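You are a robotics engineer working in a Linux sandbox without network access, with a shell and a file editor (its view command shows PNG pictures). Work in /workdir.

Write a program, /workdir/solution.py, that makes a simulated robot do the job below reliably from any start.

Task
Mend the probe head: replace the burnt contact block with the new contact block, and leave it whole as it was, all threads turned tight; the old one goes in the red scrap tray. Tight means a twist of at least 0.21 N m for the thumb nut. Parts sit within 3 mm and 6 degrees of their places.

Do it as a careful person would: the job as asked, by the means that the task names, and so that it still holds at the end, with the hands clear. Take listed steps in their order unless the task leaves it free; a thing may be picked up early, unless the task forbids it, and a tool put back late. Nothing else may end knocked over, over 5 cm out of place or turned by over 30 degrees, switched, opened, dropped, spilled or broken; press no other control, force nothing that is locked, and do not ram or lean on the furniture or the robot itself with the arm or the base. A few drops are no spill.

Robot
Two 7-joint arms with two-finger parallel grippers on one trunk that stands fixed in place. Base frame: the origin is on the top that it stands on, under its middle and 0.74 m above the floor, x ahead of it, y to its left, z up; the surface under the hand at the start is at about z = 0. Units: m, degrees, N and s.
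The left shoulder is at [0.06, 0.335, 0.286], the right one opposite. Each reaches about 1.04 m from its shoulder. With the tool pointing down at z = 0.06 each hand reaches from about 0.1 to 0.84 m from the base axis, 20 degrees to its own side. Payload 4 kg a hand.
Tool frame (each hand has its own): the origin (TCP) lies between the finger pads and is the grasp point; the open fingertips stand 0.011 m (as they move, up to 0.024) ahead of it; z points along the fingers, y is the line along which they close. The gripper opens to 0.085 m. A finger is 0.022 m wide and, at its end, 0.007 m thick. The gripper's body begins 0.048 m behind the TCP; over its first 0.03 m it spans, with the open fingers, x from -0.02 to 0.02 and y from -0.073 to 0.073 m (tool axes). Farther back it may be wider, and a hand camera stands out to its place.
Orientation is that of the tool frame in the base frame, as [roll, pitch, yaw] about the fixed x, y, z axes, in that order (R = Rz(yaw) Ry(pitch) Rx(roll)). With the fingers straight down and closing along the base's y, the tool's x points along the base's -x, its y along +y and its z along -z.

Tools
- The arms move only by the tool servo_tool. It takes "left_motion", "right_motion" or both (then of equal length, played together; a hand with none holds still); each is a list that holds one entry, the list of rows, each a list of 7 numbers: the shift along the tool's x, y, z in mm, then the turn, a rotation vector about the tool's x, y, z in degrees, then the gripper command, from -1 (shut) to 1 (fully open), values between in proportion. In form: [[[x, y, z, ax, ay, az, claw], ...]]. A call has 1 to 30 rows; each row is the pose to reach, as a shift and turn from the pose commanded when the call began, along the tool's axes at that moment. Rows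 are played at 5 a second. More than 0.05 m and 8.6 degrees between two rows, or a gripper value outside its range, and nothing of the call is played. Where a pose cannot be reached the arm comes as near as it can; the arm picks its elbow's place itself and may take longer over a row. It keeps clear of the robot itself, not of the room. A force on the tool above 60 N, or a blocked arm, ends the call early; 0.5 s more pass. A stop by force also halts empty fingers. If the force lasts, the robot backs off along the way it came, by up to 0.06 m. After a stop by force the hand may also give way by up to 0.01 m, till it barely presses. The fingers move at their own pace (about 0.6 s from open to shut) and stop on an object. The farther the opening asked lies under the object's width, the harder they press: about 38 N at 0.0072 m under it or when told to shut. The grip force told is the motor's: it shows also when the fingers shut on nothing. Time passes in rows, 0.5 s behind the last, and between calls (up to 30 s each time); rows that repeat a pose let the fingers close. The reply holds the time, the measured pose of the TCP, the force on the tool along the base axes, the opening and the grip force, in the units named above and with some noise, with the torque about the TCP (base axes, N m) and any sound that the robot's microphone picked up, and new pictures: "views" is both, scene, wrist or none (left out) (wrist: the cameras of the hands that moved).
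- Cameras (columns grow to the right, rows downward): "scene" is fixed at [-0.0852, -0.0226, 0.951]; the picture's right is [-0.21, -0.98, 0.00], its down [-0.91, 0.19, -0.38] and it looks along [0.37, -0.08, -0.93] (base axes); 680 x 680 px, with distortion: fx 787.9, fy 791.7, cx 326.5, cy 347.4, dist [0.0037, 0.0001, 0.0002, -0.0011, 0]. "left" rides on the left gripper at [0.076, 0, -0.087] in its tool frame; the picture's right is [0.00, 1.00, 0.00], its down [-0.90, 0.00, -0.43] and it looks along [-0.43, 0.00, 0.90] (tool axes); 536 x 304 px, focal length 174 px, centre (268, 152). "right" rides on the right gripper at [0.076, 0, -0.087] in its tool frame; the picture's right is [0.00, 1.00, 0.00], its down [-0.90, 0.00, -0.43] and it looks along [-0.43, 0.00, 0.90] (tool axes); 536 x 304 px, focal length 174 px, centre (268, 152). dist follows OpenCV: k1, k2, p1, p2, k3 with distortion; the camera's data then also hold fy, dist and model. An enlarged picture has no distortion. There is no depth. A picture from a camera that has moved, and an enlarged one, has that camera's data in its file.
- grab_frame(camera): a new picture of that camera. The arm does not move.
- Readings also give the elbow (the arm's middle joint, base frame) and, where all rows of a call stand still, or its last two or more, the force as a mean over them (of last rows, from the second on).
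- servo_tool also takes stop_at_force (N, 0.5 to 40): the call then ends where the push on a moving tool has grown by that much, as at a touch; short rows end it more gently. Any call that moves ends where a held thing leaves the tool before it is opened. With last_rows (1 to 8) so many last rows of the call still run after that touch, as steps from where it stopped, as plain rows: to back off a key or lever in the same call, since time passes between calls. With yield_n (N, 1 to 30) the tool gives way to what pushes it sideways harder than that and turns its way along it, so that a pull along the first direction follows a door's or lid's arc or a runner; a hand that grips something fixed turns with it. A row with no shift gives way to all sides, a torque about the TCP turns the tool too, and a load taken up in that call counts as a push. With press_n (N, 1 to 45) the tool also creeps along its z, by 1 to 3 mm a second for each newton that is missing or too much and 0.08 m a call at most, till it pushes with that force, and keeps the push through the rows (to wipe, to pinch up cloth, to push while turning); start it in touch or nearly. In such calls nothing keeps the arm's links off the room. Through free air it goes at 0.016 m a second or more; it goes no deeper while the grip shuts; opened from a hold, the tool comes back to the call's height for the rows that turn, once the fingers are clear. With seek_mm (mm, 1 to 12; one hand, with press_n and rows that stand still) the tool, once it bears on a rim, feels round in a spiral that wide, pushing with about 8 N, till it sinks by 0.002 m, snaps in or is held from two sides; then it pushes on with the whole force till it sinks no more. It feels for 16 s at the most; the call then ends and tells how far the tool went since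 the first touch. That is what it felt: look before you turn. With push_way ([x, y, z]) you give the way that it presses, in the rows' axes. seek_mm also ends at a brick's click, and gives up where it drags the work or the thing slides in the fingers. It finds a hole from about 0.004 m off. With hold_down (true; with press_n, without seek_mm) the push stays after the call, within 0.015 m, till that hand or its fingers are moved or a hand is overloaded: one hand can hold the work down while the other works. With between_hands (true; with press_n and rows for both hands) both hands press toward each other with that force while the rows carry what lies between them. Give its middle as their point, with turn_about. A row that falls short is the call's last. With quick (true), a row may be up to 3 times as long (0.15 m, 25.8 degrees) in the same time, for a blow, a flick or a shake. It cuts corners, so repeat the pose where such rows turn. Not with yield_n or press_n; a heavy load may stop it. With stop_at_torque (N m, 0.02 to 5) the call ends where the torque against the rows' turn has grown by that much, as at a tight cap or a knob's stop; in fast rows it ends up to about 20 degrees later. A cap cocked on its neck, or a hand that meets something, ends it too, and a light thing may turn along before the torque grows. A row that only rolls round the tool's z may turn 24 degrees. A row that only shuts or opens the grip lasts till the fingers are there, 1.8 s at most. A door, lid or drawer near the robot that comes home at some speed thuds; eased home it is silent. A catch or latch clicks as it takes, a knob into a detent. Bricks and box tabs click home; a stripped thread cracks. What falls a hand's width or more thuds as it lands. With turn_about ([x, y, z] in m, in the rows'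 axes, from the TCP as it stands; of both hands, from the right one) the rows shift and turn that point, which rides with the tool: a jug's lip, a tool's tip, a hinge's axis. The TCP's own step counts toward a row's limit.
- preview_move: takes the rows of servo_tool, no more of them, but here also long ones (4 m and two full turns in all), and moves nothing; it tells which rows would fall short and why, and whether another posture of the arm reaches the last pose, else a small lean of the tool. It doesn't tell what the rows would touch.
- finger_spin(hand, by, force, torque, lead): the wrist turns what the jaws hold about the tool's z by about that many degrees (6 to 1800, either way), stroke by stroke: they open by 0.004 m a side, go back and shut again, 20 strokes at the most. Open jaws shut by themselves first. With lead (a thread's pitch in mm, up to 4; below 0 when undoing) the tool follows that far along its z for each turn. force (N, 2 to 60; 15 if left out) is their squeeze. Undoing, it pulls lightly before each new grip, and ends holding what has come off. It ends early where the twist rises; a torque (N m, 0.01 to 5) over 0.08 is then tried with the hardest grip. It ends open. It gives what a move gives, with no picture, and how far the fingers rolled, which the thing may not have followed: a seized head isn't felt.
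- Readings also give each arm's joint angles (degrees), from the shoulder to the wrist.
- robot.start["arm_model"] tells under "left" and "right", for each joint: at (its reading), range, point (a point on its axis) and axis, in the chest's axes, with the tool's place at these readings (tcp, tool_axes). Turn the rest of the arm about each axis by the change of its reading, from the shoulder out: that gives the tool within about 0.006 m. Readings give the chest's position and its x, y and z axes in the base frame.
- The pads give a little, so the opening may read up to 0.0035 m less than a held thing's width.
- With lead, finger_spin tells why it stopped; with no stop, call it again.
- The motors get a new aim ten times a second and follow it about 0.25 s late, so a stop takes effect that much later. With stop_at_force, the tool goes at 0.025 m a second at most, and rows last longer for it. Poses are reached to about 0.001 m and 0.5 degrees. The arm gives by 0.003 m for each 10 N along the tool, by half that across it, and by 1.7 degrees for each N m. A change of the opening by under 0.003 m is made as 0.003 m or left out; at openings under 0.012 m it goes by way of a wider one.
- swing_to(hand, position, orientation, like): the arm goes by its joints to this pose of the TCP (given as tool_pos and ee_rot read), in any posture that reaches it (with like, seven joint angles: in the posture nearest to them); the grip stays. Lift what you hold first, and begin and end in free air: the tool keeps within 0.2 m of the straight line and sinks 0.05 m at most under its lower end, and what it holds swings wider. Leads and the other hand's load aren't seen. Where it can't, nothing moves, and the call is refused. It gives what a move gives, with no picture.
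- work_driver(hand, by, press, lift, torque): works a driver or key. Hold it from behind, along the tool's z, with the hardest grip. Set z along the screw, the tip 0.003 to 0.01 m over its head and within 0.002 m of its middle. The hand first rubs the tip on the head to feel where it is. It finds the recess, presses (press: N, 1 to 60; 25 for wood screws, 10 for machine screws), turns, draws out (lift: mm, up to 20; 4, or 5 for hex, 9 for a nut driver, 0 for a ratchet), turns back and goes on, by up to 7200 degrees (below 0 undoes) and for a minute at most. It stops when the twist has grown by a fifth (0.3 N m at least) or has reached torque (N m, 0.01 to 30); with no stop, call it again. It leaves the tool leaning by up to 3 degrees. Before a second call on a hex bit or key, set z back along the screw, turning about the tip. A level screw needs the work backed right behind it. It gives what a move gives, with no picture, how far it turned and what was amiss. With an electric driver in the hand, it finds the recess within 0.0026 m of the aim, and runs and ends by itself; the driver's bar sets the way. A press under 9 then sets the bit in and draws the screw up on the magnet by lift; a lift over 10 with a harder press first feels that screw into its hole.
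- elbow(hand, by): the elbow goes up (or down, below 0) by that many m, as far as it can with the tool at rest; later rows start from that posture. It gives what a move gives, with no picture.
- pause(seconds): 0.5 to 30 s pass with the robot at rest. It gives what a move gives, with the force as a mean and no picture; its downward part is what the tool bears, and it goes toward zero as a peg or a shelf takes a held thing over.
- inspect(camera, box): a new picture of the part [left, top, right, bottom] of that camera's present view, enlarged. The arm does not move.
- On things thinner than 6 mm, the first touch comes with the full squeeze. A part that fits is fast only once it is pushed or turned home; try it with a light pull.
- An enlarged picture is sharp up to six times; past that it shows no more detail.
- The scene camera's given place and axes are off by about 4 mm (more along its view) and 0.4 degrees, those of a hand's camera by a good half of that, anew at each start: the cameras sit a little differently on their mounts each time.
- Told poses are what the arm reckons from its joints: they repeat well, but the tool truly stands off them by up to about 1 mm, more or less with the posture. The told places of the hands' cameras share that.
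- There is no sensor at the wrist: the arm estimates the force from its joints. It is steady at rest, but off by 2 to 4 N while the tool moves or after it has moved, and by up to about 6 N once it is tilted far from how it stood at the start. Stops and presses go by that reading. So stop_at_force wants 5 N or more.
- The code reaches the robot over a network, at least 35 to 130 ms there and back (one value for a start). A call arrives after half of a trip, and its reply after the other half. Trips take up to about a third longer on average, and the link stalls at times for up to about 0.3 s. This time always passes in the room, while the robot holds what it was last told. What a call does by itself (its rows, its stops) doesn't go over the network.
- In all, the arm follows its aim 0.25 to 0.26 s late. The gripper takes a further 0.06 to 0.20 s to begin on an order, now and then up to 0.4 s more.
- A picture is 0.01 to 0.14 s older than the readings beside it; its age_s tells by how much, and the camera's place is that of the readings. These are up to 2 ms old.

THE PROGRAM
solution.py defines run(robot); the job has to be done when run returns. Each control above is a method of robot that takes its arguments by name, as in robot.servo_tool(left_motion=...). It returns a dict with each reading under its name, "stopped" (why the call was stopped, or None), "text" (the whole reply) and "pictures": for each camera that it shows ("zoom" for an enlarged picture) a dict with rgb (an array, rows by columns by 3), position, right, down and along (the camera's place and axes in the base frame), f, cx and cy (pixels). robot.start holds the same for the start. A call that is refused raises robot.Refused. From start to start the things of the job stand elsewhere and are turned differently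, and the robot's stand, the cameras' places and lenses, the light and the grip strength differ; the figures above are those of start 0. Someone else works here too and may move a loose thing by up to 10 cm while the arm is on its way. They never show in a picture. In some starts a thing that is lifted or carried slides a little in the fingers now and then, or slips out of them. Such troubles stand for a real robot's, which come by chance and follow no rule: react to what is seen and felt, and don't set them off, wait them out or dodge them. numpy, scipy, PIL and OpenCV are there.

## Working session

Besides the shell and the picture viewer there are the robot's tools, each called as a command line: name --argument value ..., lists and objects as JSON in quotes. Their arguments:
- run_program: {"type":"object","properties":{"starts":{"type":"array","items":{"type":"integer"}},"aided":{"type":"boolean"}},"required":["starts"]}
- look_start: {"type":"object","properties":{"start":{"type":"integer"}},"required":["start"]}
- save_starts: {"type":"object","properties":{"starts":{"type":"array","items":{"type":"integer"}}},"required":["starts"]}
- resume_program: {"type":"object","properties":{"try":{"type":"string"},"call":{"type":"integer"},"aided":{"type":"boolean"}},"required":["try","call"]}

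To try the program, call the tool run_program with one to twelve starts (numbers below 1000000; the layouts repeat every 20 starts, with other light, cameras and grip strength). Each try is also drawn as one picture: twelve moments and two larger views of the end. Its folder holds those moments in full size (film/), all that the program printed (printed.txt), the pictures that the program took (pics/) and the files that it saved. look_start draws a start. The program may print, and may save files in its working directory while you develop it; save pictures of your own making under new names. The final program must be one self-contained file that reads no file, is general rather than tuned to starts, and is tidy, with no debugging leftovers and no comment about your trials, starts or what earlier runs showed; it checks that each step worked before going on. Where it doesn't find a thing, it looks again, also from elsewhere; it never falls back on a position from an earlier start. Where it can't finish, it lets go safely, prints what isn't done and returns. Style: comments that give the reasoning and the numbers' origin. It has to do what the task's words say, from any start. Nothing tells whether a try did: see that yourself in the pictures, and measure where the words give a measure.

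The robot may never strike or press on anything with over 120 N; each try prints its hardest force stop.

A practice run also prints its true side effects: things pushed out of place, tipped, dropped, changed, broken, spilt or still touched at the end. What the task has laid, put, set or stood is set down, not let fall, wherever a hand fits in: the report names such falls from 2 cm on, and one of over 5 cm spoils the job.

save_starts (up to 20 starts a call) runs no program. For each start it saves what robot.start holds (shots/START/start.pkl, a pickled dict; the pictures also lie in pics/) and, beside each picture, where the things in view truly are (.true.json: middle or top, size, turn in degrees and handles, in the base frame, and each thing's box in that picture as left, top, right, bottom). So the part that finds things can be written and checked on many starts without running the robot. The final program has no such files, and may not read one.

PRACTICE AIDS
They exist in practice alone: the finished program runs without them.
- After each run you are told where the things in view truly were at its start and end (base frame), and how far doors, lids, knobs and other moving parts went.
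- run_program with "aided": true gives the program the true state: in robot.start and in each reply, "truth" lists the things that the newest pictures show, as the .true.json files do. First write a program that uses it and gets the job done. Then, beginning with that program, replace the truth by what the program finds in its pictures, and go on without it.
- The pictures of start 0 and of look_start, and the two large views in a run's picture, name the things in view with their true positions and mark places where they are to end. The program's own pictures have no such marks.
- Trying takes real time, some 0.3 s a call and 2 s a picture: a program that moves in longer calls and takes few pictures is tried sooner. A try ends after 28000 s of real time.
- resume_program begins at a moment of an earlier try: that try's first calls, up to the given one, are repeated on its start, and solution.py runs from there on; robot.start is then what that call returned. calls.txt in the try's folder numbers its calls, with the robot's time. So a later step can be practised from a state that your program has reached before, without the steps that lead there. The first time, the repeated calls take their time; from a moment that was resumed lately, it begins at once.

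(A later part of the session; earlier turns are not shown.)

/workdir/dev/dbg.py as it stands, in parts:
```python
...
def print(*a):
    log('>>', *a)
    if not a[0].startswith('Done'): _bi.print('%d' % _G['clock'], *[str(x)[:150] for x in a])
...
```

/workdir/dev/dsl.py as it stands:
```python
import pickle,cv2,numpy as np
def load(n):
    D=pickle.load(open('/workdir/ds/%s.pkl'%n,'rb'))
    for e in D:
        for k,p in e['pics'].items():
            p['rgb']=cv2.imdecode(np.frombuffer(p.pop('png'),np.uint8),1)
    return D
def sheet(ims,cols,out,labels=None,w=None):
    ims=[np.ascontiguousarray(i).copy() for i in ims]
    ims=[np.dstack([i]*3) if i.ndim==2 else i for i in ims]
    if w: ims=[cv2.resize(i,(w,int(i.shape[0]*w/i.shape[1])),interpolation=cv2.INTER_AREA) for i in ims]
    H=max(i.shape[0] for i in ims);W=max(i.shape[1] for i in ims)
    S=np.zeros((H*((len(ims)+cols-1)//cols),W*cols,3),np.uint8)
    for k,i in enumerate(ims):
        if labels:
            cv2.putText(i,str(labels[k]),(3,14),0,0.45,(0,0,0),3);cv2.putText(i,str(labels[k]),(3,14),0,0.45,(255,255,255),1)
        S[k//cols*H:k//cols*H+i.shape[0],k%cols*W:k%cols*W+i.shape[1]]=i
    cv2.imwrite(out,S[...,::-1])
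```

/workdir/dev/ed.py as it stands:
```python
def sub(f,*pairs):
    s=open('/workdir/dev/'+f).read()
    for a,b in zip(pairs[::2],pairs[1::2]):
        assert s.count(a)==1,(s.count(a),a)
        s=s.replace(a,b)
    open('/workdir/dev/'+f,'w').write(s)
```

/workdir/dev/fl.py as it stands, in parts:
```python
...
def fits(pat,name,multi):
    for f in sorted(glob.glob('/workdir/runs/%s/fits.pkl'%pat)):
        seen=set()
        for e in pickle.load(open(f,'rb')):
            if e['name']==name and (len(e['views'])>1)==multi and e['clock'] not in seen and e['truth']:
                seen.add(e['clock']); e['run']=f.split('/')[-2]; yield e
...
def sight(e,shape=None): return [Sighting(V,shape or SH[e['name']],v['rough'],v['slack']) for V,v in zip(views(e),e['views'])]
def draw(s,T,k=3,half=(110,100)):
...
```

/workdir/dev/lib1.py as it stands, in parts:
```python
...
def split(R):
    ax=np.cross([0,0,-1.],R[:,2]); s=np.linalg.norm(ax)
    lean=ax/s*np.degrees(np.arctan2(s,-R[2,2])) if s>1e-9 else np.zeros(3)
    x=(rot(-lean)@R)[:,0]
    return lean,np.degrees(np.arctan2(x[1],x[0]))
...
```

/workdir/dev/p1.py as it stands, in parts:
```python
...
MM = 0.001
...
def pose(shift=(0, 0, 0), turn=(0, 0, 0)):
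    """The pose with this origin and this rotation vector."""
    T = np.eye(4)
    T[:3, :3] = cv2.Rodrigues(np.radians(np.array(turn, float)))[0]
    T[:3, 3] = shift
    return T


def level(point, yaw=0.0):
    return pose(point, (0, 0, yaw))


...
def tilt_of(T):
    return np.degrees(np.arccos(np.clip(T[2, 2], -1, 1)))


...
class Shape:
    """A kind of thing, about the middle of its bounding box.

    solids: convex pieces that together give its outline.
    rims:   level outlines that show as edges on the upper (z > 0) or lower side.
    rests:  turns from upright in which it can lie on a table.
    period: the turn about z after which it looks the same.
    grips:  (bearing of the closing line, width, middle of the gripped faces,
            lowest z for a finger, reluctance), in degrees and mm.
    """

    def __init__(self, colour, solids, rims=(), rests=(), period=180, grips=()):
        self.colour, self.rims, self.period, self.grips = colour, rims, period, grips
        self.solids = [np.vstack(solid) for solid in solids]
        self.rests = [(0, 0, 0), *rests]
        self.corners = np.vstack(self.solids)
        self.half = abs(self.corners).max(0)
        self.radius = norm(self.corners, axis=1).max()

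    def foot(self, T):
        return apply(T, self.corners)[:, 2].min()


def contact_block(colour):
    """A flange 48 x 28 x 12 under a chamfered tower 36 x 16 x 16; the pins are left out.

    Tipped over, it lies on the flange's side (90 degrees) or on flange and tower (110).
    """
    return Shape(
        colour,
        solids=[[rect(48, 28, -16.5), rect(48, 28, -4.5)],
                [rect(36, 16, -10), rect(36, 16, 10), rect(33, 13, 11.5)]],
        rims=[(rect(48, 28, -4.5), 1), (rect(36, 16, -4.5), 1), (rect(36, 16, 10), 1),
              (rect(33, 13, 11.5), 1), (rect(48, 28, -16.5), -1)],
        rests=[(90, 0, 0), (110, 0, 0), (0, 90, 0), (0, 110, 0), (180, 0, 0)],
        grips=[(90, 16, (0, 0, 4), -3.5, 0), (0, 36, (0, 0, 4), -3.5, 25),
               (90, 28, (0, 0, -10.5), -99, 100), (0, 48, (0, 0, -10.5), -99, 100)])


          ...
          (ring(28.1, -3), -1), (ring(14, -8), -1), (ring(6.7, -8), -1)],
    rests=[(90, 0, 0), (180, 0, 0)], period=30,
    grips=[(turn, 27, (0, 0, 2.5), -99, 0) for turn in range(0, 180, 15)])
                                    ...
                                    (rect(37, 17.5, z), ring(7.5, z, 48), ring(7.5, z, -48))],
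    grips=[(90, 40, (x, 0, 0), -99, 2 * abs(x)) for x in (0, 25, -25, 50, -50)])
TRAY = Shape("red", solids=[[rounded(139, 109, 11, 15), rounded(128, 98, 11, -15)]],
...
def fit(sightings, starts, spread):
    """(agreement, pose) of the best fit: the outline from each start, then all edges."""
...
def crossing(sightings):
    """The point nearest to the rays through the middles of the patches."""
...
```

View /workdir/runs/020_start41/film.png

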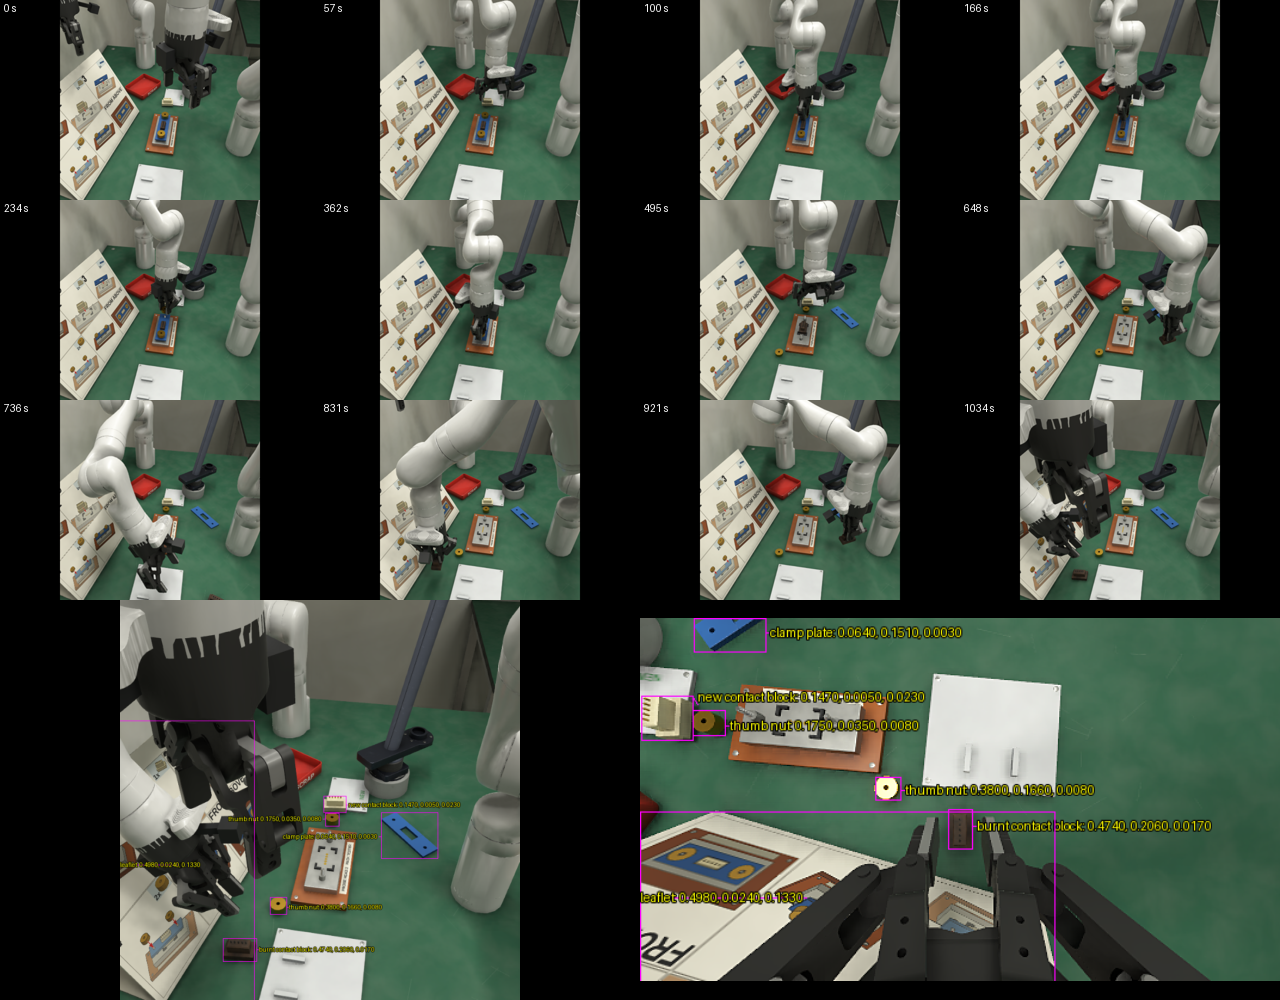

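```bash
cd /workdir && grep -v "fit[12] \|stroke\|closed\|pull" runs/020_start41/log.txt | awk '$1>470 && $1<560' | cut -c1-260 | head -40; echo; grep -v "fit[12] \|stroke\|closed\|pull" runs/020_start32/log.txt | awk '$1>440 && $1<720' | cut -c1-200 | awk '!/preview/ || c++<6' | head -70
```

```text
 476.5 servo_tool ["stopped in row 11 (right hand): the force on the tool changed by as much as was asked; the commanded pose now lies on the row's line, as far along as the tool got"] [125.6, -23.2]
 476.5 TOUCH clamp plate [-0.2 -0.   2.6] fz 0.7 hold [ 0.  -0.  16.8] y-0.0 t180.0
 483.0 elbow ['right hand out of reach, approached as far as the arm can: row 1'] [125.6, -21.2]
 484.9 EXAM clamp plate 0 0.90 [ 64.4 150.4   3. ] y90.0 t0.0
 484.9 >> Done: take off the clamp plate
 490.8 EXAM scrap tray 0 0.78 [ 175.5 -150.    15. ] y-161.0 t0.0
 497.0 EXAM burnt block 0 0.84 [255.8 130.5  40.9] y47.4 t0.0
 497.0 PICK burnt block w 0.016 tilt 0 sq True [255.8 130.5  63.4] y47.4 t180.0 twist -20 gap 0.034 hold [ 0.  -0.  22.5] y-0.0 t180.0
 503.4 still burnt block True
 508.9 >>   the right hand cannot reach into the tray
 518.8 servo_tool ["stopped in row 13 (right hand): the force on the tool changed by as much as was asked; the commanded pose now lies on the row's line, as far along as the tool got"] [125.5, -3.2]
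 518.8 TOUCH burnt block [-0.   0.7  0.4] fz -0.1 hold [ 0.  -0.  22.5] y-0.0 t180.0
 526.5 servo_tool ['right hand out of reach, approached as far as the arm can: row 3 (row 3: joint 4 at its end (1 is at the shoulder); short by 0.019 m and 0.0 degrees)'] [125.5, -2.4]
 530.0 parked right [ 439.7 -100.4  450.7] y31.9 t179.7 [34.6, 19.0, 6.3, 56.9, -2.3, 104.0, 2.7]
 538.1 elbow ['left hand out of reach, approached as far as the arm can: row 1'] [154.7, 6.2]
 541.1 elbow ['left hand out of reach, approached as far as the arm can: row 1'] [145.3, 6.2]
 541.1 EXAM burnt block 0 0.86 [473.7 205.   16.5] y52.8 t0.0
 541.1 PICK burnt block w 0.016 tilt 0 sq True [473.7 205.   39. ] y52.8 t180.0 twist 69 gap 0.034 hold [ 0.  -0.  22.5] y-0.0 t180.0
 549.9 elbow ['left hand out of reach, approached as far as the arm can: row 1'] [148.4, 6.2]
 549.9 still burnt block True
 557.0 preview 12 left hand would fall short: row 5, 6, 7, 8, 9, 10, 11, 12 (row 5: joint 1 at its end (1 is at the shoulder); short by 0.055 m and 11.0 degrees; another posture of the arm reaches the last pose)
 557.0 preview 11 left hand would fall short: row 5, 6, 7, 8, 9, 10, 11 (row 5: joint 1 at its end (1 is at the shoulder); short by 0.055 m and 7.0 degrees; another posture of the arm reaches the last pose)
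 557.0 preview 9 left hand would fall short: row 3, 4, 5, 6, 7, 8, 9 (row 3: joint 1 at its end (1 is at the shoulder); short by 0.055 m and 14.0 degrees; another posture of the arm reaches the last pose)
 557.0 preview 11 left hand would fall short: row 5, 6, 7, 8, 9, 10, 11 (row 5: joint 1 at its end (1 is at the shoulder); short by 0.055 m and 4.0 degrees; another posture of the arm reaches the last pose)
 557.0 preview 12 left hand would fall short: row 5, 6, 7, 8, 9, 10, 11, 12 (row 5: joint 1 at its end (1 is at the shoulder); short by 0.037 m and 8.0 degrees; another posture of the arm reaches the last pose)
 557.0 preview 11 left hand would fall short: row 4, 5, 6, 7, 8, 9, 10, 11 (row 4: joint 1 at its end (1 is at the shoulder); short by 0.008 m and 1.0 degrees; another posture of the arm reaches the last pose)
 557.0 preview 9 left hand would fall short: row 3, 4, 5, 6, 7, 8, 9 (row 3: joint 1 at its end (1 is at the shoulder); short by 0.037 m and 10.0 degrees; another posture of the arm reaches the last pose)
 557.0 preview 11 left hand would fall short: row 4, 5, 6, 7, 8, 9, 10, 11 (row 4: joint 1 at its end (1 is at the shoulder); short by 0.009 m and 1.0 degrees; another posture of the arm reaches the last pose)
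 557.0 preview 12 left hand would fall short: row 5, 6, 7, 8, 9, 10, 11, 12 (row 5: joint 1 at its end (1 is at the shoulder); short by 0.052 m and 11.0 degrees; another posture of the arm reaches the last pose)
 557.0 preview 11 left hand would fall short: row 5, 6, 7, 8, 9, 10, 11 (row 5: joint 1 at its end (1 is at the shoulder); short by 0.051 m and 7.0 degrees; another posture of the arm reaches the last pose)
 557.0 preview 9 left hand would fall short: row 3, 4, 5, 6, 7, 8, 9 (row 3: joint 1 at its end (1 is at the shoulder); short by 0.052 m and 14.0 degrees; another posture of the arm reaches the last pose)
 557.0 preview 10 left hand would fall short: row 4, 5, 6, 7, 8, 9, 10 (row 4: joint 1 at its end (1 is at the shoulder); short by 0.021 m and 1.0 degrees; another posture of the arm reaches the last pose)
 557.0 preview 11 left hand would fall short: row 4, 5, 6, 7, 8, 9, 10, 11 (row 4: joint 1 at its end (1 is at the shoulder); short by 0.021 m and 5.0 degrees; another posture of the arm reaches the last pose)
 557.0 preview 11 left hand would fall short: row 5, 6, 7, 8, 9, 10, 11 (row 5: joint 1 at its end (1 is at the shoulder); short by 0.051 m and 7.0 degrees; another posture of the arm reaches the last pose)
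 557.0 preview 9 left hand would fall short: row 3, 4, 5, 6, 7, 8, 9 (row 3: joint 1 at its end (1 is at the shoulder); short by 0.029 m and 8.0 degrees; another posture of the arm reaches the last pose)
 557.0 preview 11 left hand would fall short: row 5, 6, 7, 8, 9, 10, 11 (row 5: joint 1 at its end (1 is at the shoulder); short by 0.052 m and 5.0 degrees; another posture of the arm reaches the last pose)
 557.0 preview 12 left hand would fall short: row 4, 5, 6, 7, 8, 9, 10, 11, 12 (row 4: joint 1 at its end (1 is at the shoulder); short by 0.016 m and 3.0 degrees; another posture of the arm reaches the last pose)
 557.0 preview 11 left hand would fall short: row 4, 5, 6, 7, 8, 9, 10, 11 (row 4: joint 1 at its end (1 is at the shoulder); short by 0.016 m and 2.0 degrees; another posture of the arm reaches the last pose)
 557.0 preview 10 left hand would fall short: row 4, 5, 6, 7, 8, 9, 10 (row 4: joint 1 at its end (1 is at the shoulder); short by 0.073 m and 19.0 degrees; another posture of the arm reaches the last pose)
 557.0 preview 11 left hand would fall short: row 4, 5, 6, 7, 8, 9, 10, 11 (row 4: joint 1 at its end (1 is at the shoulder); short by 0.016 m and 1.0 degrees; another posture of the arm reaches the last pose)

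 468.5 elbow ['right hand out of reach, approached as far as the arm can: row 1'] [5.5, -173.7]
 474.3 servo_tool ["stopped in row 12 (right hand): the force on the tool changed by as much as was asked; the commanded pose now lies on the row's line, as far along as the tool got"] [5.5, -157.3]
 474.3 TOUCH second thumb nut [ 0.2 -0.3 -0. ] fz 2 hold [ 0.  0. 18.] y0.0 t180.0
 480.4 elbow ['right hand out of reach, approached as far as the arm can: row 1'] [5.5, -157.5]
 483.7 elbow ['right hand out of reach, approached as far as the arm can: row 1'] [5.5, -166.5]
 483.7 EXAM second thumb nut 0 0.88 [285.4 -60.2   8. ] y87.9 t0.0
 483.7 >> Done: take off the second thumb nut
 489.5 elbow ['right hand out of reach, approached as far as the arm can: row 1'] [5.5, -166.0]
 492.8 elbow ['right hand out of reach, approached as far as the arm can: row 1'] [5.5, -164.5]
 492.8 EXAM clamp plate 0 0.77 [198.6  30.8  40. ] y81.0 t0.0
 492.8 PICK clamp plate w 0.04 tilt 0 sq True [198.6  30.8  56.8] y81.0 t180.0 twist 12 gap 0.058 hold [ 0.  -0.  16.8] y-0.0 t180.0
 498.0 elbow ['right hand out of reach, approached as far as the arm can: row 1'] [5.5, -158.8]
 498.0 still clamp plate True
 508.3 elbow ['right hand out of reach, approached as far as the arm can: row 1'] [5.5, -170.2]
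 514.3 servo_tool ["stopped in row 12 (right hand): the force on the tool changed by as much as was asked; the commanded pose now lies on the row's line, as far along as the tool got"] [5.5, -150.9]
 514.3 TOUCH clamp plate [0.4 0.8 2.2] fz 0.6 hold [ 0.  -0.  16.8] y-0.0 t180.0
 522.2 elbow ['right hand out of reach, approached as far as the arm can: row 1'] [5.5, -174.2]
 525.3 elbow ['right hand out of reach, approached as far as the arm can: row 1'] [5.5, -167.2]
 525.3 EXAM clamp plate 0 0.91 [375.2 265.5   3. ] y-117.5 t0.0
 525.3 >> Done: take off the clamp plate
 531.4 elbow ['right hand out of reach, approached as far as the arm can: row 1'] [5.5, -121.4]
 534.1 elbow ['right hand out of reach, approached as far as the arm can: row 1'] [5.5, -111.5]
 534.1 EXAM scrap tray 0 0.72 [ 323.2 -267.5   15. ] y83.7 t0.0
 540.4 elbow ['right hand out of reach, approached as far as the arm can: row 1'] [5.5, -156.8]
 543.6 elbow ['right hand out of reach, approached as far as the arm can: row 1'] [5.5, -161.0]
 543.6 EXAM burnt block 0 0.85 [198.5  30.9  41.1] y80.9 t0.0
 543.6 PICK burnt block w 0.016 tilt 0 sq True [198.5  30.9  63.6] y80.9 t180.0 twist 12 gap 0.034 hold [ 0.  -0.  22.5] y-0.0 t180.0
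 550.7 elbow ['right hand out of reach, approached as far as the arm can: row 1'] [5.5, -162.3]
 550.7 still burnt block True
 562.0 elbow ['right hand out of reach, approached as far as the arm can: row 1'] [5.5, -163.4]
 562.0 still scrap tray True
 567.6 servo_tool ["stopped in row 11 (right hand): the force on the tool changed by as much as was asked; the commanded pose now lies on the row's line, as far along as the tool got"] [5.5, -145.8]
 567.6 TOUCH burnt block [-0.2  0.2  0.9] fz 0.8 hold [ 0.  -0.  22.5] y-0.0 t180.0
 573.6 elbow ['right hand out of reach, approached as far as the arm can: row 1'] [5.5, -137.0]
 577.2 elbow ['right hand out of reach, approached as far as the arm can: row 1'] [5.5, -164.2]
 577.2 EXAM burnt block 0 0.81 [ 322.4 -267.6   20.8] y-165.8 t0.0
 577.2 >> Done: put the burnt block in the tray
 585.2 elbow ['right hand out of reach, approached as far as the arm can: row 1'] [5.5, -160.4]
 588.2 elbow ['right hand out of reach, approached as far as the arm can: row 1'] [5.5, -159.8]
 588.2 EXAM new block 0 0.89 [334.2  21.2  16.5] y-7.4 t0.0
 588.2 PICK new block w 0.016 tilt 0 sq True [334.2  21.2  39. ] y-7.4 t180.0 twist -59 gap 0.034 hold [ 0.  -0.  22.5] y-0.0 t180.0
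 596.8 elbow ['right hand out of reach, approached as far as the arm can: row 1'] [5.5, -171.0]
 596.8 still new block True
 608.2 elbow ['right hand out of reach, approached as far as the arm can: row 1'] [5.5, -160.5]
 612.9 servo_tool ["stopped in row 7 (right hand): the force on the tool changed by as much as was asked; the commanded pose now lies on the row's line, as far along as the tool got"] [5.5, -152.6]
 612.9 TOUCH new block [-0.3  0.2  1.4] fz 2.4 hold [ 0.4 -0.3 20.8] y0.2 t178.9
 619.9 elbow ['right hand out of reach, approached as far as the arm can: row 1'] [5.5, -152.6]
 623.1 elbow ['right hand out of reach, approached as far as the arm can: row 1'] [5.5, -162.3]
 623.1 EXAM new block 0 0.85 [198.7  31.1  41.3] y-98.7 t0.0
 623.1 >> Done: fit the new block
 630.2 elbow ['right hand out of reach, approached as far as the arm can: row 1'] [5.5, -156.1]
 633.8 elbow ['right hand out of reach, approached as far as the arm can: row 1'] [5.5, -169.8]
 633.8 EXAM clamp plate 0 0.83 [376.2 265.4   0.4] y62.6 t0.0
 633.8 >>   the right hand cannot get at the clamp plate
 638.5 servo_tool ['right hand out of reach, approached as far as the arm can: row 6 (row 6: joint 3, 4, 6 at its end (1 is at the shoulder); short by 0.03 m and 1.0 degrees)'] [5.5, -164.8]
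 639.3 servo_tool ['right hand out of reach, approached as far as the arm can: row 1 (row 1: joint 4, 6 at its end (1 is at the shoulder); short by 0.019 m and 2.0 degrees)'] [5.5, -164.7]
 646.5 elbow ['right hand out of reach, approached as far as the arm can: row 1'] [5.5, -120.6]
 646.5 parked right [ 417.7 -520.2  449.8] y-27.3 t179.9 [-174.5, -20.1, -120.6, 63.5, -17.9, 105.2, 20.2]
 653.0 EXAM clamp plate 0 0.87 [374.4 265.4   6.2] y-117.3 t0.0
 653.0 PICK clamp plate w 0.04 tilt 0 sq True [374.4 265.4  23.1] y62.7 t180.0 twist 75 gap 0.058 hold [ 0.   0.  16.8] y180.0 t180.0
 658.0 still clamp plate True
 671.8 elbow ['left hand out of reach, approached as far as the arm can: row 1'] [-9.4, -120.4]
 677.3 servo_tool ["stopped in row 10 (left hand): the force on the tool changed by as much as was asked; the commanded pose now lies on the row's line, as far along as the tool got"] [-7.3, -120.4]
 677.3 TOUCH clamp plate [0.2 0.1 3.7] fz 1.5 hold [ 0.   0.  16.8] y180.0 t180.0
 690.0 parked left [299.9 520.2 449.5] y37.6 t179.9 [-9.7, -1.3, 28.3, 81.5, 0.6, 99.8, 0.5]
 698.7 elbow ['right hand out of reach, approached as far as the arm can: row 1'] [28.3, -165.7]
 701.8 elbow ['right hand out of reach, approached as far as the arm can: row 1'] [28.3, -158.9]
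 701.8 EXAM clamp plate 0 0.82 [329.9  18.9   3. ] y-49.5 t0.0
 701.8 PICK clamp plate w 0.04 tilt 0 sq True [329.9  18.9  22.8] y130.5 t180.0 twist 78 gap 0.058 hold [ 0.   0.  19.8] y180.0 t180.0
 708.1 elbow ['right hand out of reach, approached as far as the arm can: row 1'] [28.3, -161.0]
```

```bash
cd /workdir && L(){ grep -v "fit2 \|stroke\|pull\|elbow" runs/020_start$1/log.txt | awk -v a=$2 -v b=$3 '$1>a && $1<b' | cut -c1-170; echo; }; L 19 562 600; L 20 545 590; L 14 205 260; L 14 635 700; python - <<'E'
import pickle,numpy as np,glob
for f in sorted(glob.glob('shots/*/start.pkl'),key=lambda f:int(f.split('/')[1])):
    s=pickle.load(open(f,'rb')); o=f.split('/')[1]
    for side in('left','right'):
        m=s['arm_model'][side]; a=m['axis'][1]
        o+=' | %s lean0 %.0f sh %s'%(np.int32(s[side+'_joint angles']),(np.degrees(np.arctan2(a[1],a[0]))-90-m['at'][0]*m['axis'][0][2]+180)%360-180,np.round(np.add(m['point'][1],s['chest position']),2))
    print(o)
E
```

```text
 568.0 EXAM clamp plate 0 0.83 [ 45.5 154.1   3. ] y92.3 t0.0
 568.0 PICK clamp plate w 0.04 tilt 0 sq True [ 45.5 154.1  22.8] y92.3 t180.0 twist 0 gap 0.058 hold [ 0.  -0.  19.8] y-0.0 t180.0
 572.3 still clamp plate True
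 579.0 >>   the jaws missed the clamp plate
 583.6 EXAM clamp plate 0 0.00 None
 587.9 EXAM clamp plate 0 0.93 [94.2 85.8  3. ] y85.4 t0.0
 587.9 PICK clamp plate w 0.04 tilt 0 sq True [94.2 85.8 22.8] y85.4 t180.0 twist 0 gap 0.058 hold [ 0.  -0.  19.8] y-0.0 t180.0
 591.8 still clamp plate True
 597.6 closed 0.04 F 44.8 [-0.1 -0.1  0.7] fz -1

 550.8 EXAM new block 0 0.90 [ 157.3 -272.9   16.5] y128.9 t0.0
 550.8 preview 7 left hand would fall short: row 5, 6, 7 (row 5: the arm would meet the robot's body; short by 0.019 m and 10.0 degrees; no clear posture reaches the last
 550.8 preview 7 left hand would fall short: row 5, 6, 7 (row 5: the arm would meet the robot's body; short by 0.019 m and 10.0 degrees; no clear posture reaches the last
 550.8 preview 7 left hand would fall short: row 5, 6, 7 (row 5: the arm would meet the robot's body; short by 0.019 m and 10.0 degrees; no clear posture reaches the last
 550.8 preview 8 left hand would fall short: row 4, 5, 6, 7, 8 (row 4: the arm would meet the other arm; short by 0.024 m and 0.0 degrees; no clear posture reaches the la
 550.8 preview 13 left hand would fall short: row 11 (row 11: the arm would meet the other arm; short by 0.003 m and 3.0 degrees; another posture of the arm reaches the l
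 550.8 PICK new block w 0.036 tilt 0 sq True [ 157.3 -272.9   37.8] y38.9 t180.0 twist 119 gap 0.054 hold [ 0.  -0.  21.3] y-90.0 t180.0
 560.2 servo_tool ['left hand out of reach, approached as far as the arm can: row 21 (row 21: the arm would meet the other arm; short by 0.003 m and 3.0 degrees)'] [42.8,
 561.0 servo_tool ['left hand out of reach, approached as far as the arm can: row 1 (row 1: the arm would meet the other arm; short by 0.018 m and 2.0 degrees)'] [42.6, -
 562.0 still new block True
 568.9 >>   the jaws missed the new block
 571.5 preview 10 left hand would fall short: row 1, 10 (row 1: the arm would meet the other arm; short by 0.025 m and 0.0 degrees; no clear posture reaches the last pose
 571.5 preview 12 left hand would fall short: row 1, 12 (row 1: the arm would meet the other arm; short by 0.025 m and 0.0 degrees; no clear posture reaches the last pose
 571.5 preview 13 left hand would fall short: row 1, 13 (row 1: the arm would meet the other arm; short by 0.025 m and 0.0 degrees; no clear posture reaches the last pose
 571.5 preview 5 left hand would fall short: row 1, 2, 3, 4, 5 (row 1: the arm would meet the other arm; short by 0.025 m and 0.0 degrees; no clear posture reaches the la
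 571.5 preview 11 left hand would fall short: row 1, 2, 3, 4, 5, 6, 7, 8, 9, 10, 11 (row 1: the arm would meet the other arm; short by 0.016 m and 10.0 degrees; another p
 571.5 preview 11 left hand would fall short: row 1, 2, 3, 4, 5, 6, 11 (row 1: the arm would meet the other arm; short by 0.046 m and 0.0 degrees; no clear posture reache
 571.5 preview 8 left hand would fall short: row 1, 2, 3, 4, 5, 6, 7, 8 (row 1: the arm would meet the other arm; short by 0.046 m and 0.0 degrees; no clear posture reach
 571.5 preview 10 left hand would fall short: row 1, 2, 3, 4, 5, 6, 7, 8, 9, 10 (row 1: the arm would meet the other arm; short by 0.046 m and 0.0 degrees; no clear postu
 571.5 preview 8 left hand would fall short: row 1, 2, 3, 4, 5, 6, 7, 8 (row 1: the arm would meet the other arm; short by 0.021 m and 0.0 degrees; no clear posture reach
 571.5 preview 12 left hand would fall short: row 1, 2, 3, 4, 5, 6, 7, 8, 9, 10, 11, 12 (row 1: the arm would meet the other arm; short by 0.07 m and 0.0 degrees; another
 571.5 preview 10 left hand would fall short: row 1 (row 1: the arm would meet the other arm; short by 0.025 m and 0.0 degrees; no clear posture reaches the last pose fro
 573.7 servo_tool ['left hand out of reach, approached as far as the arm can: row 1 (row 1: the arm would meet the other arm; short by 0.025 m and 0.0 degrees)'] [42.6, -
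 577.5 EXAM new block 0 0.00 None
 577.5 preview 8 left hand would fall short: row 8 (row 8: the arm would meet the robot's body; short by 0.039 m and 0.0 degrees; no clear posture reaches the last pose f
 577.5 preview 10 left hand would fall short: row 10 (row 10: the arm would meet the other arm; short by 0.046 m and 0.0 degrees; no clear posture reaches the last pose f
 577.5 preview 11 left hand would fall short: row 11 (row 11: the arm would meet the other arm; short by 0.021 m and 0.0 degrees; no clear posture reaches the last pose f
 577.5 preview 10 left hand would fall short: row 10 (row 10: the arm would meet the other arm; short by 0.04 m and 0.0 degrees; no clear posture reaches the last pose fr
 577.5 preview 7 left hand would fall short: row 7 (row 7: the arm would meet the other arm; short by 0.016 m and 0.0 degrees; no clear posture reaches the last pose from
 577.5 preview 10 left hand would fall short: row 8, 9, 10 (row 8: the arm would meet the robot's body; short by 0.016 m and 9.0 degrees; no clear posture reaches the las
 583.3 EXAM new block 0 0.91 [ 190.6 -332.2   16.5] y129.3 t0.0
 583.3 preview 7 left hand would fall short: row 5 (row 5: the arm would meet the other arm; short by 0.012 m and 8.0 degrees; another posture of the arm reaches the last
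 583.3 PICK new block w 0.016 tilt 0 sq True [ 190.6 -332.2   39. ] y-50.7 t180.0 twist 28 gap 0.034 hold [ 0.   0.  22.5] y180.0 t180.0

 213.5 servo_tool ['stopped in row 9 (right hand): the held thing left the tool; the commanded pose is now the measured one'] [24.9, -22.4]
 213.5 >>   stopped in row 9 (right hand): the held thing left the tool; the commanded pose is now the measured one
 219.3 EXAM first thumb nut 0 0.00 None
 223.1 EXAM first thumb nut 0 0.60 [231.3  17.8   8. ] y-36.4 t0.0
 231.9 EXAM first thumb nut 100 0.63 [232.6  18.6   3.9] y-32.1 t0.0
 243.1 EXAM first thumb nut -100 0.62 [230.8  17.    8. ] y-3.9 t0.0
 243.1 >> Done: take off the first thumb nut
 250.1 EXAM second thumb nut 0 0.78 [284.6 225.6  50.4] y123.5 t0.0
 256.8 fit1 thumb nut 0.75 [284.5 225.4  50. ] y3.6 t0.0 

 636.4 fit1 thumb nut 0.77 [289.4 129.9  70.3] y-79.9 t1.5 
 639.7 servo_tool ["stopped in row 7 (right hand): the force on the tool changed by as much as was asked; the commanded pose now lies on the row's line, as far along as t
 639.7 TOUCH first thumb nut [-0.1  0.2  1.7] fz -0.5 hold [ 0.4 -0.9 20.8] y-82.8 t178.3
 662.1 fit1 thumb nut 0.00 [290.5 129.7  57.9] y0.0 t0.0 
 662.1 >>   the first thumb nut does not show where it should be
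 668.3 EXAM first thumb nut 0 0.00 None
 672.1 EXAM first thumb nut 0 0.87 [273.7  36.8   8. ] y-5.1 t0.0
 672.1 PICK first thumb nut w 0.027 tilt 0 sq True [273.7  36.8  25.5] y54.9 t180.0 twist -5 gap 0.045 hold [ 0.  -0.  17.5] y60.0 t180.0
 676.4 still first thumb nut True
 681.4 closed 0.0279 F 45.1 [ 1.2 -1.   2.2] fz 5.2
 687.8 fit1 thumb nut 0.88 [290.4 129.8  76.1] y119.5 t0.1 
 688.9 fit1 thumb nut 0.93 [290.7 129.5  68. ] y120.1 t0.1 
 692.1 servo_tool ["stopped in row 8 (right hand): the force on the tool changed by as much as was asked; the commanded pose now lies on the row's line, as far along as t
 692.1 TOUCH first thumb nut [ 0.3 -0.3 -0.1] fz -0.6 hold [ 0.1 -0.2 19.5] y60.3 t179.7

0 | [  4  22 -35  82  13  79 138] lean0 -0 sh [0.06 0.34 0.29] | [  40   24   65   98  -23   72 -149] lean0 0 sh [ 0.06 -0.33  0.29]
2 | [  17   13   41   86   -9   83 -156] lean0 0 sh [0.06 0.34 0.29] | [ 47  19   2  74   0  86 135] lean0 -0 sh [ 0.06 -0.33  0.29]
3 | [-41  26 -69  89  24  81 150] lean0 -0 sh [0.06 0.33 0.29] | [ 15  24 -26  81  11  75 138] lean0 -0 sh [ 0.06 -0.34  0.29]
4 | [  15   21   34   86  -12   75 -159] lean0 0 sh [0.06 0.34 0.29] | [ 47  21   0  74   0  84 133] lean0 -0 sh [ 0.06 -0.33  0.29]
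5 | [ -8  16 -39  93  10  74 147] lean0 0 sh [0.06 0.34 0.29] | [-13  18 -48  90  13  78 143] lean0 -0 sh [ 0.06 -0.34  0.29]
6 | [122 -41  77  96  40  93 134] lean0 0 sh [0.06 0.33 0.29] | [ 18  23 -20  79   8  78 141] lean0 -0 sh [ 0.06 -0.34  0.29]
7 | [   2   26   44   75  -18   85 -139] lean0 -0 sh [0.06 0.34 0.29] | [ 44  21  -1  88   0  70 134] lean0 0 sh [ 0.06 -0.33  0.29]
8 | [-27  31 -63  86  27  79 142] lean0 0 sh [0.06 0.33 0.29] | [ 14  25 -26  83  11  73 137] lean0 0 sh [ 0.06 -0.34  0.29]
9 | [  12   17   46   79  -12   87 -147] lean0 -0 sh [0.06 0.34 0.29] | [ 39  19  -6  89   2  70 134] lean0 -0 sh [ 0.06 -0.33  0.29]
10 | [   9    3   30  101   -2   75 -158] lean0 -0 sh [0.06 0.34 0.29] | [ 47  20   1  70   0  89 133] lean0 0 sh [ 0.06 -0.33  0.29]
11 | [122 -34  82  89  34  95 141] lean0 0 sh [0.06 0.33 0.29] | [ 35  17  -9  89   2  72 134] lean0 0 sh [ 0.06 -0.33  0.29]
12 | [  1  13 -26  87   6  80 151] lean0 0 sh [0.06 0.34 0.29] | [-18  18 -54  86  14  82 142] lean0 -0 sh [ 0.06 -0.34  0.29]
13 | [  5  23 -33  88  13  72 138] lean0 -0 sh [0.06 0.34 0.29] | [  34   29   65   86  -27   81 -148] lean0 -0 sh [ 0.06 -0.33  0.29]
14 | [ -11   17   30   82   -8   82 -137] lean0 -0 sh [0.06 0.34 0.29] | [ 45  22   0  87   0  70 134] lean0 0 sh [ 0.06 -0.33  0.29]
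15 | [  27   10   35  104   -6   67 -169] lean0 0 sh [0.06 0.33 0.29] | [ 34  15  -9  85   2  79 136] lean0 0 sh [ 0.06 -0.33  0.29]
16 | [  19   18   40   94  -12   71 -156] lean0 -0 sh [0.06 0.34 0.29] | [ 40  18  -5  83   1  78 134] lean0 -0 sh [ 0.06 -0.33  0.29]
17 | [  6  22 -32  86  12  74 139] lean0 -0 sh [0.06 0.34 0.29] | [-31  32 -58  84  28  78 151] lean0 -0 sh [ 0.06 -0.33  0.29]
18 | [   0   30   38   76  -18   79 -141] lean0 -0 sh [0.06 0.34 0.29] | [ 44  17   0  74   0  87 135] lean0 0 sh [ 0.06 -0.33  0.29]
19 | [   9   12   33  100   -7   69 -153] lean0 0 sh [0.06 0.34 0.29] | [ 49  24   0  70   0  85 130] lean0 -0 sh [ 0.06 -0.33  0.29]
```

```bash
cd /workdir && awk '$1>605 && $1<663' runs/020_start14/log.txt | cut -c1-150 | grep -v elbow; awk '$1>219 && $1<244' runs/020_start14/log.txt | cut -c1-150 | grep fit2; cd dev; sed -i "s/ and e\['truth'\]:/:/" fl.py; python - <<'E'
from fl import *
ims=[]
for e in list(fits('020_start14','thumb nut',True))+list(fits('020_start14','thumb nut',False)):
    if 219<e['clock']<244 or 630<e['clock']<663:
        for s in sight(e): ims.append(cv2.resize(draw(s,e['T'],2,(150,140)),(400,373)))
ims+=[ims[0]*0]*(-len(ims)%4)
cv2.imwrite('/tmp/a.png',np.vstack([np.hstack(ims[i:i+4]) for i in range(0,len(ims),4)])[...,::-1])
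E
```

```text
 615.3 fit2 thumb nut 0.61 [230.9  17.2   7.5] y117.5 t0.0 
 615.3 fit2 thumb nut 0.62 [231.3  18.    9.1] y-108.1 t9.2 
 615.3 fit2 thumb nut 0.61 [231.7  13.9  15. ] y-178.0 t107.0 
 615.3 fit2 thumb nut 0.63 [231.1  17.4  14.3] y-32.2 t175.1 
 615.3 EXAM first thumb nut -100 0.61 [230.9  17.2   8. ] y117.5 t0.0
 615.3 PICK first thumb nut w 0.027 tilt 0 sq True [230.9  17.2  25.5] y57.5 t180.0 twist -7 gap 0.045 hold [ 0.  -0.  17.5] y-60.0 t180.0
 621.6 still first thumb nut True
 627.0 closed 0.0279 F 45.3 [1.2 0.6 3.9] fz 9.8
 635.0 fit1 thumb nut 0.71 [290.8 127.8  73.2] y-107.2 t0.5 
 636.4 fit1 thumb nut 0.77 [289.4 129.9  70.3] y-79.9 t1.5 
 639.7 servo_tool ["stopped in row 7 (right hand): the force on the tool changed by as much as was asked; the commanded pose now lies on the row's lin
 639.7 TOUCH first thumb nut [-0.1  0.2  1.7] fz -0.5 hold [ 0.4 -0.9 20.8] y-82.8 t178.3
 652.6 stroke -240 0.0276 mz 0.01 fz 3.4 q3 49.7
 654.6 pull False 78.7 0.5
 662.1 fit1 thumb nut 0.00 [290.5 129.7  57.9] y0.0 t0.0 
 662.1 >>   the first thumb nut does not show where it should be
 223.1 fit2 thumb nut 0.60 [231.3  17.8   9.5] y-36.4 t0.0 
 223.1 fit2 thumb nut 0.63 [231.6  18.    9.9] y79.0 t11.1 
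 223.1 fit2 thumb nut 0.59 [229.9  16.7  11. ] y123.3 t61.2 
 223.1 fit2 thumb nut 0.67 [231.3  17.3  14.5] y51.8 t173.3 
 231.9 fit2 thumb nut 0.63 [232.6  18.6   3.9] y-32.1 t0.0 
 231.9 fit2 thumb nut 0.59 [232.1  18.    7.4] y177.5 t4.7 
 231.9 fit2 thumb nut 0.64 [233.4  17.4  10.3] y-113.8 t54.7 
 231.9 fit2 thumb nut 0.64 [231.6  17.3  13.5] y-35.5 t172.6 
 243.1 fit2 thumb nut 0.62 [230.8  17.    7.5] y-3.9 t0.0 
 243.1 fit2 thumb nut 0.63 [231.2  18.    8.5] y18.6 t10.8 
 243.1 fit2 thumb nut 0.61 [232.2  13.3  16.7] y-172.9 t108.3 
 243.1 fit2 thumb nut 0.67 [230.9  17.3  13.3] y129.5 t174.2 
```

View /tmp/a.png

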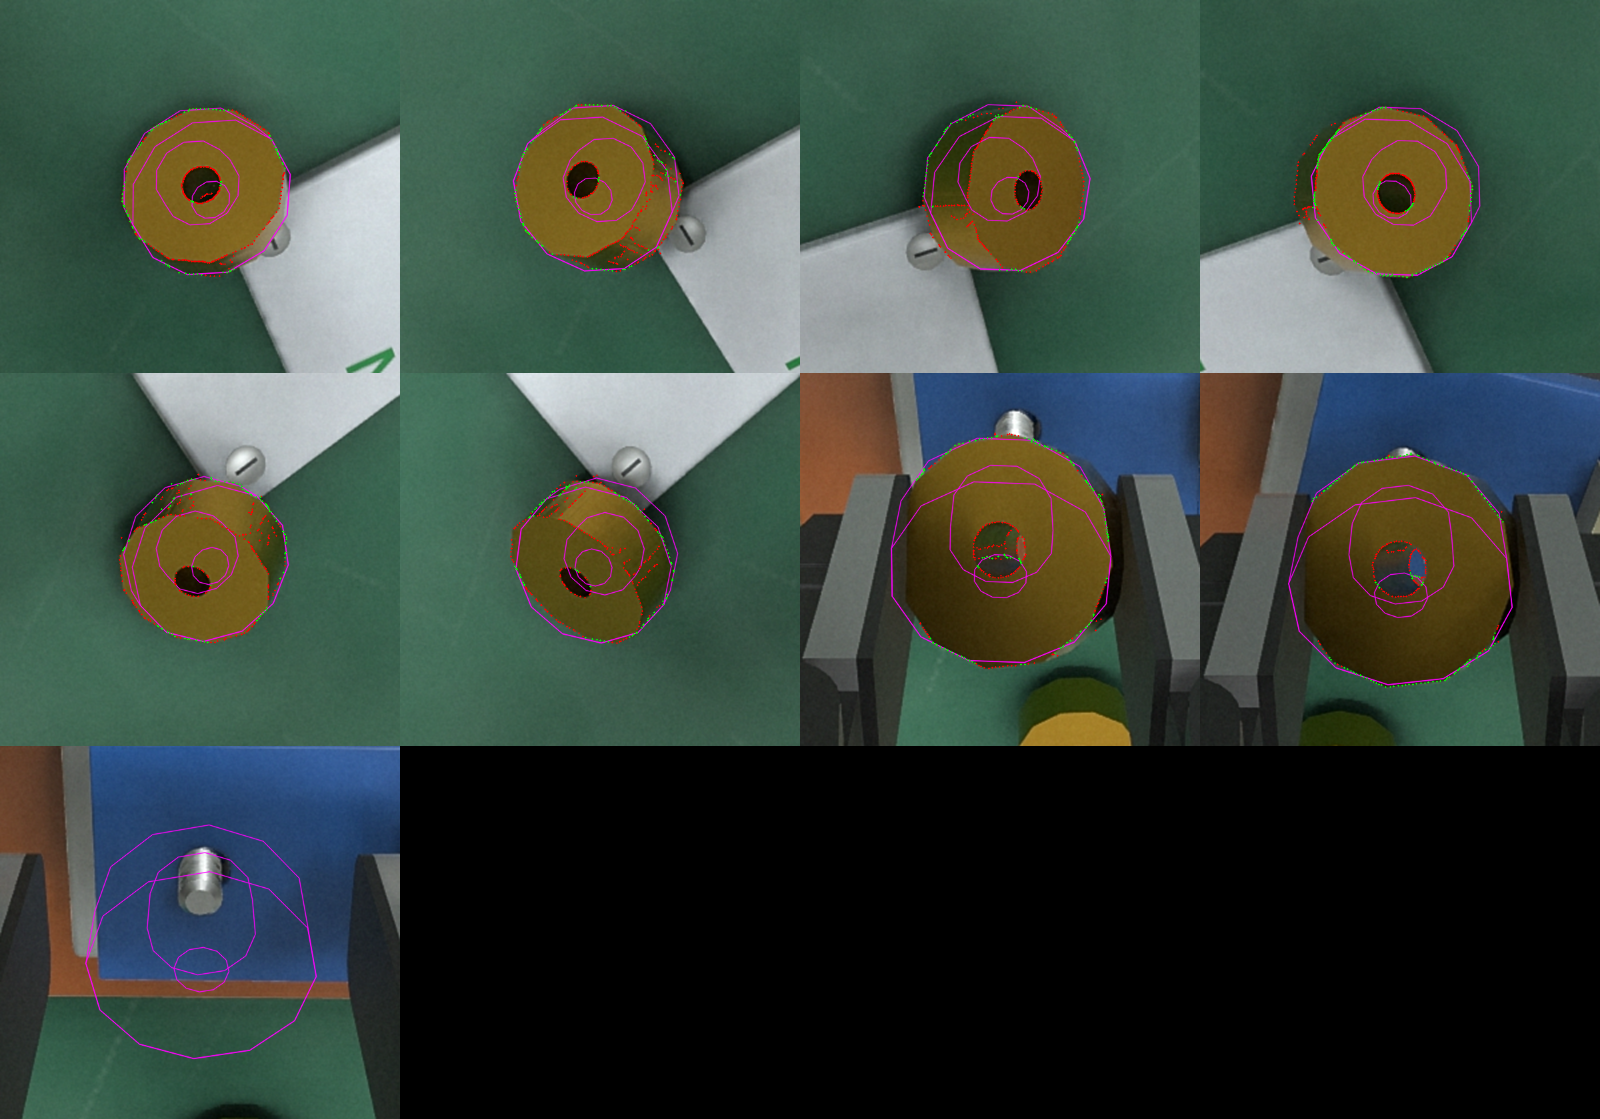

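```bash
cd /workdir/dev && python - <<'E'
from ed import sub
sub('p1.py',
'''    rests:  turns from upright in which it can lie on a table.''',
'''    rests:  turns from upright in which it can lie on a table, or lean on something.''',
'''        rests=[(90, 0, 0), (110, 0, 0), (0, 90, 0), (0, 110, 0), (180, 0, 0)],''',
'''        rests=[turn for a in (30, 60, 90, 110, 145) for turn in ((a, 0, 0), (0, a, 0))]
        + [(180, 0, 0)],''',
'''    rests=[(90, 0, 0), (180, 0, 0)], period=30,''',
'''    rests=[(a, 0, 0) for a in range(20, 181, 20)], period=30,''',
'''    grips=[(90, 40, (x, 0, 0), -99, 2 * abs(x))''','''    rests=[(25, 0, 0), (50, 0, 0), (0, 25, 0)],
    grips=[(90, 40, (x, 0, 0), -99, 2 * abs(x))''')
E
cat > t11.py <<'E'
from fl import *
import sys,time
name={'p':'clamp plate','t':'red scrap tray','n':'thumb nut','b':'burnt contact block','c':'new contact block'}[sys.argv[1]]
ims=[]
for e in list(fits(sys.argv[2],name,True)):
    if not float(sys.argv[3])<e['clock']<float(sys.argv[4]): continue
    S=sight(e); sh=S[0].shape; o='%s %4d|'%(e['run'][2:],e['clock'])
    starts=[level(crossing(S),y) for y in range(0,360,25)]; t0=time.time()
    F=[fit(S,starts,(10,10,10,.001,.001,20))]+[fit(S,[T@pose(turn=r) for T in starts],(10,10,10,10,10,20)) for r in sh.rests]
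    for q,T in F: o+=' %.2f t%.0f f%.0f|'%(q,tilt_of(T),sh.foot(T)/MM)
    print(o,'%.1fs'%(time.time()-t0))
    q,T=max(F,key=lambda f:f[0])
    for s in S: ims.append(cv2.resize(draw(s,T,2,(200,150)),(400,300)))
ims+=[ims[0]*0]*(-len(ims)%4)
cv2.imwrite('/tmp/a.png',np.vstack([np.hstack(ims[i:i+4]) for i in range(0,min(len(ims),12),4)])[...,::-1])
E
python t11.py n 020_start14 219 244; python t11.py n 020_start14 590 620; grep "TOUCH\|EXAM.*nut" ../runs/020_start41/log.txt | cut -c1-100 | head -9
```

```text
0_start14  223| 0.60 t0 f1| 0.63 t11 f1| 0.89 t38 f-0| 0.89 t38 f-0| 0.89 t38 f-0| 0.89 t38 f-0| 0.61 t122 f-3| 0.80 t142 f-0| 0.80 t142 f-0| 0.76 t152 f0| 0.67 t173 f5| 4.2s
0_start14  231| 0.63 t0 f-4| 0.59 t5 f-1| 0.92 t38 f-0| 0.92 t38 f-0| 0.92 t38 f-0| 0.64 t54 f-3| 0.65 t126 f-3| 0.82 t142 f-0| 0.82 t142 f-0| 0.82 t142 f-0| 0.64 t173 f4| 4.3s
0_start14  243| 0.62 t0 f-1| 0.63 t11 f-1| 0.86 t38 f-1| 0.86 t38 f-1| 0.86 t38 f-1| 0.59 t57 f-1| 0.62 t120 f1| 0.82 t142 f-1| 0.82 t142 f-1| 0.82 t142 f-1| 0.67 t174 f4| 4.4s
0_start14  595| 0.60 t0 f1| 0.64 t10 f1| 0.89 t38 f-0| 0.89 t38 f-0| 0.89 t38 f-0| 0.89 t38 f-0| 0.63 t128 f-3| 0.81 t142 f-0| 0.81 t142 f-0| 0.75 t153 f-0| 0.67 t173 f5| 4.5s
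0_start14  604| 0.60 t0 f-1| 0.64 t13 f-0| 0.92 t38 f-0| 0.92 t38 f-0| 0.92 t38 f-0| 0.65 t52 f-2| 0.84 t142 f-0| 0.84 t142 f-0| 0.84 t142 f-0| 0.84 t142 f-0| 0.67 t169 f4| 4.5s
0_start14  615| 0.61 t0 f-0| 0.62 t9 f0| 0.85 t38 f-0| 0.85 t38 f-0| 0.85 t38 f-0| 0.60 t57 f-2| 0.63 t124 f-2| 0.81 t142 f-0| 0.81 t142 f-0| 0.81 t142 f-0| 0.63 t175 f5| 4.5s
  18.3 EXAM first thumb nut 0 0.77 [223.7  94.3  44.8] y-102.6 t0.0
  23.5 EXAM second thumb nut 0 0.81 [288.4 165.   44.8] y168.1 t0.0
  58.9 EXAM first thumb nut 0 0.77 [223.5  95.   49.8] y107.4 t0.0
 243.6 TOUCH first thumb nut [ 0.4 -0.7  0.4] fz -0.4 hold [ 0.  0. 18.] y0.0 t180.0
 251.3 EXAM first thumb nut 0 0.86 [175.   33.9   8. ] y-97.5 t0.0
 256.9 EXAM second thumb nut 0 0.80 [288.6 165.6  49.7] y47.6 t0.0
 440.9 TOUCH second thumb nut [ 0.4 -0.1 -0.6] fz 1.3 hold [ 0.  0. 18.] y0.0 t180.0
 449.9 EXAM second thumb nut 0 0.96 [379.6 164.6   8. ] y-174.0 t0.0
 476.5 TOUCH clamp plate [-0.2 -0.   2.6] fz 0.7 hold [ 0.  -0.  16.8] y-0.0 t180.0
```

```bash
cd /workdir && grep -n "rests=" dev/p1.py && ls runs/020_start41 && ls runs/020_start41/pics | sed -n 1,400p | grep scene | head; grep -n "23[0-9]\.[0-9] s" runs/020_start41/calls.txt
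```

```text
149:    def __init__(self, colour, solids, rims=(), rests=(), period=180, grips=()):
172:        rests=[turn for a in (30, 60, 90, 110, 145) for turn in ((a, 0, 0), (0, a, 0))]
185:    rests=[(a, 0, 0) for a in range(20, 181, 20)], period=30,
193:    rests=[(25, 0, 0), (50, 0, 0), (0, 25, 0)],
calls.txt
film
film.png
fits.pkl
log.txt
pics
printed.txt
sheet0.jpg
sheet1.jpg
solution.py
000_scene.json
000_scene.png
151_scene.json
151_scene.png
252_scene.json
252_scene.png
284_scene.json
284_scene.png
324_scene.json
324_scene.png
120:120 231.1 s servo_tool
121:121 232.2 s servo_tool
122:122 233.6 s servo_tool
123:123 233.6 s grab_frame
124:124 233.7 s grab_frame
125:125 233.9 s preview_move
126:126 237.7 s servo_tool
```

```bash
cd /workdir/dev && ls ../runs/020_start41/pics | grep png | sed -n 1,60p | tr '\n' ' '; cat ../runs/020_start41/pics/151_scene.json | head -c 600
```

```text
000_left.png 000_right.png 000_scene.png 009_right.png 010_zoom.png 012_right.png 013_zoom.png 017_right.png 018_zoom.png 020_right.png 021_zoom.png 024_zoom.png 025_zoom.png 027_zoom.png 028_zoom.png 031_zoom.png 032_zoom.png 034_zoom.png 035_zoom.png 037_zoom.png 038_zoom.png 041_zoom.png 042_zoom.png 045_zoom.png 046_zoom.png 050_right.png 051_zoom.png 053_right.png 054_zoom.png 058_right.png 059_zoom.png 061_right.png 062_zoom.png 066_zoom.png 075_zoom.png 083_zoom.png 091_zoom.png 099_zoom.png 107_zoom.png 114_zoom.png 124_zoom.png 134_zoom.png 144_zoom.png 150_right.png 151_scene.png 162_right.png 163_zoom.png 165_right.png 166_zoom.png 169_right.png 170_zoom.png 172_right.png 173_zoom.png 177_zoom.png 184_zoom.png 191_zoom.png 198_zoom.png 205_zoom.png 212_zoom.png 219_zoom.png {"position": [0.6014, 0.623, 0.6827], "right": [-0.833, 0.5533, 0.0], "down": [0.3607, 0.543, -0.7583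], "along": [-0.4196, -0.6317, -0.6519], "f": 798.9, "cx": 326.5, "cy": 347.4, "fy": 802.7, "dist": [0.0037, 0.0001, 0.0002, -0.0011, 0], "model": "radial", "age_s": 0.02}
```

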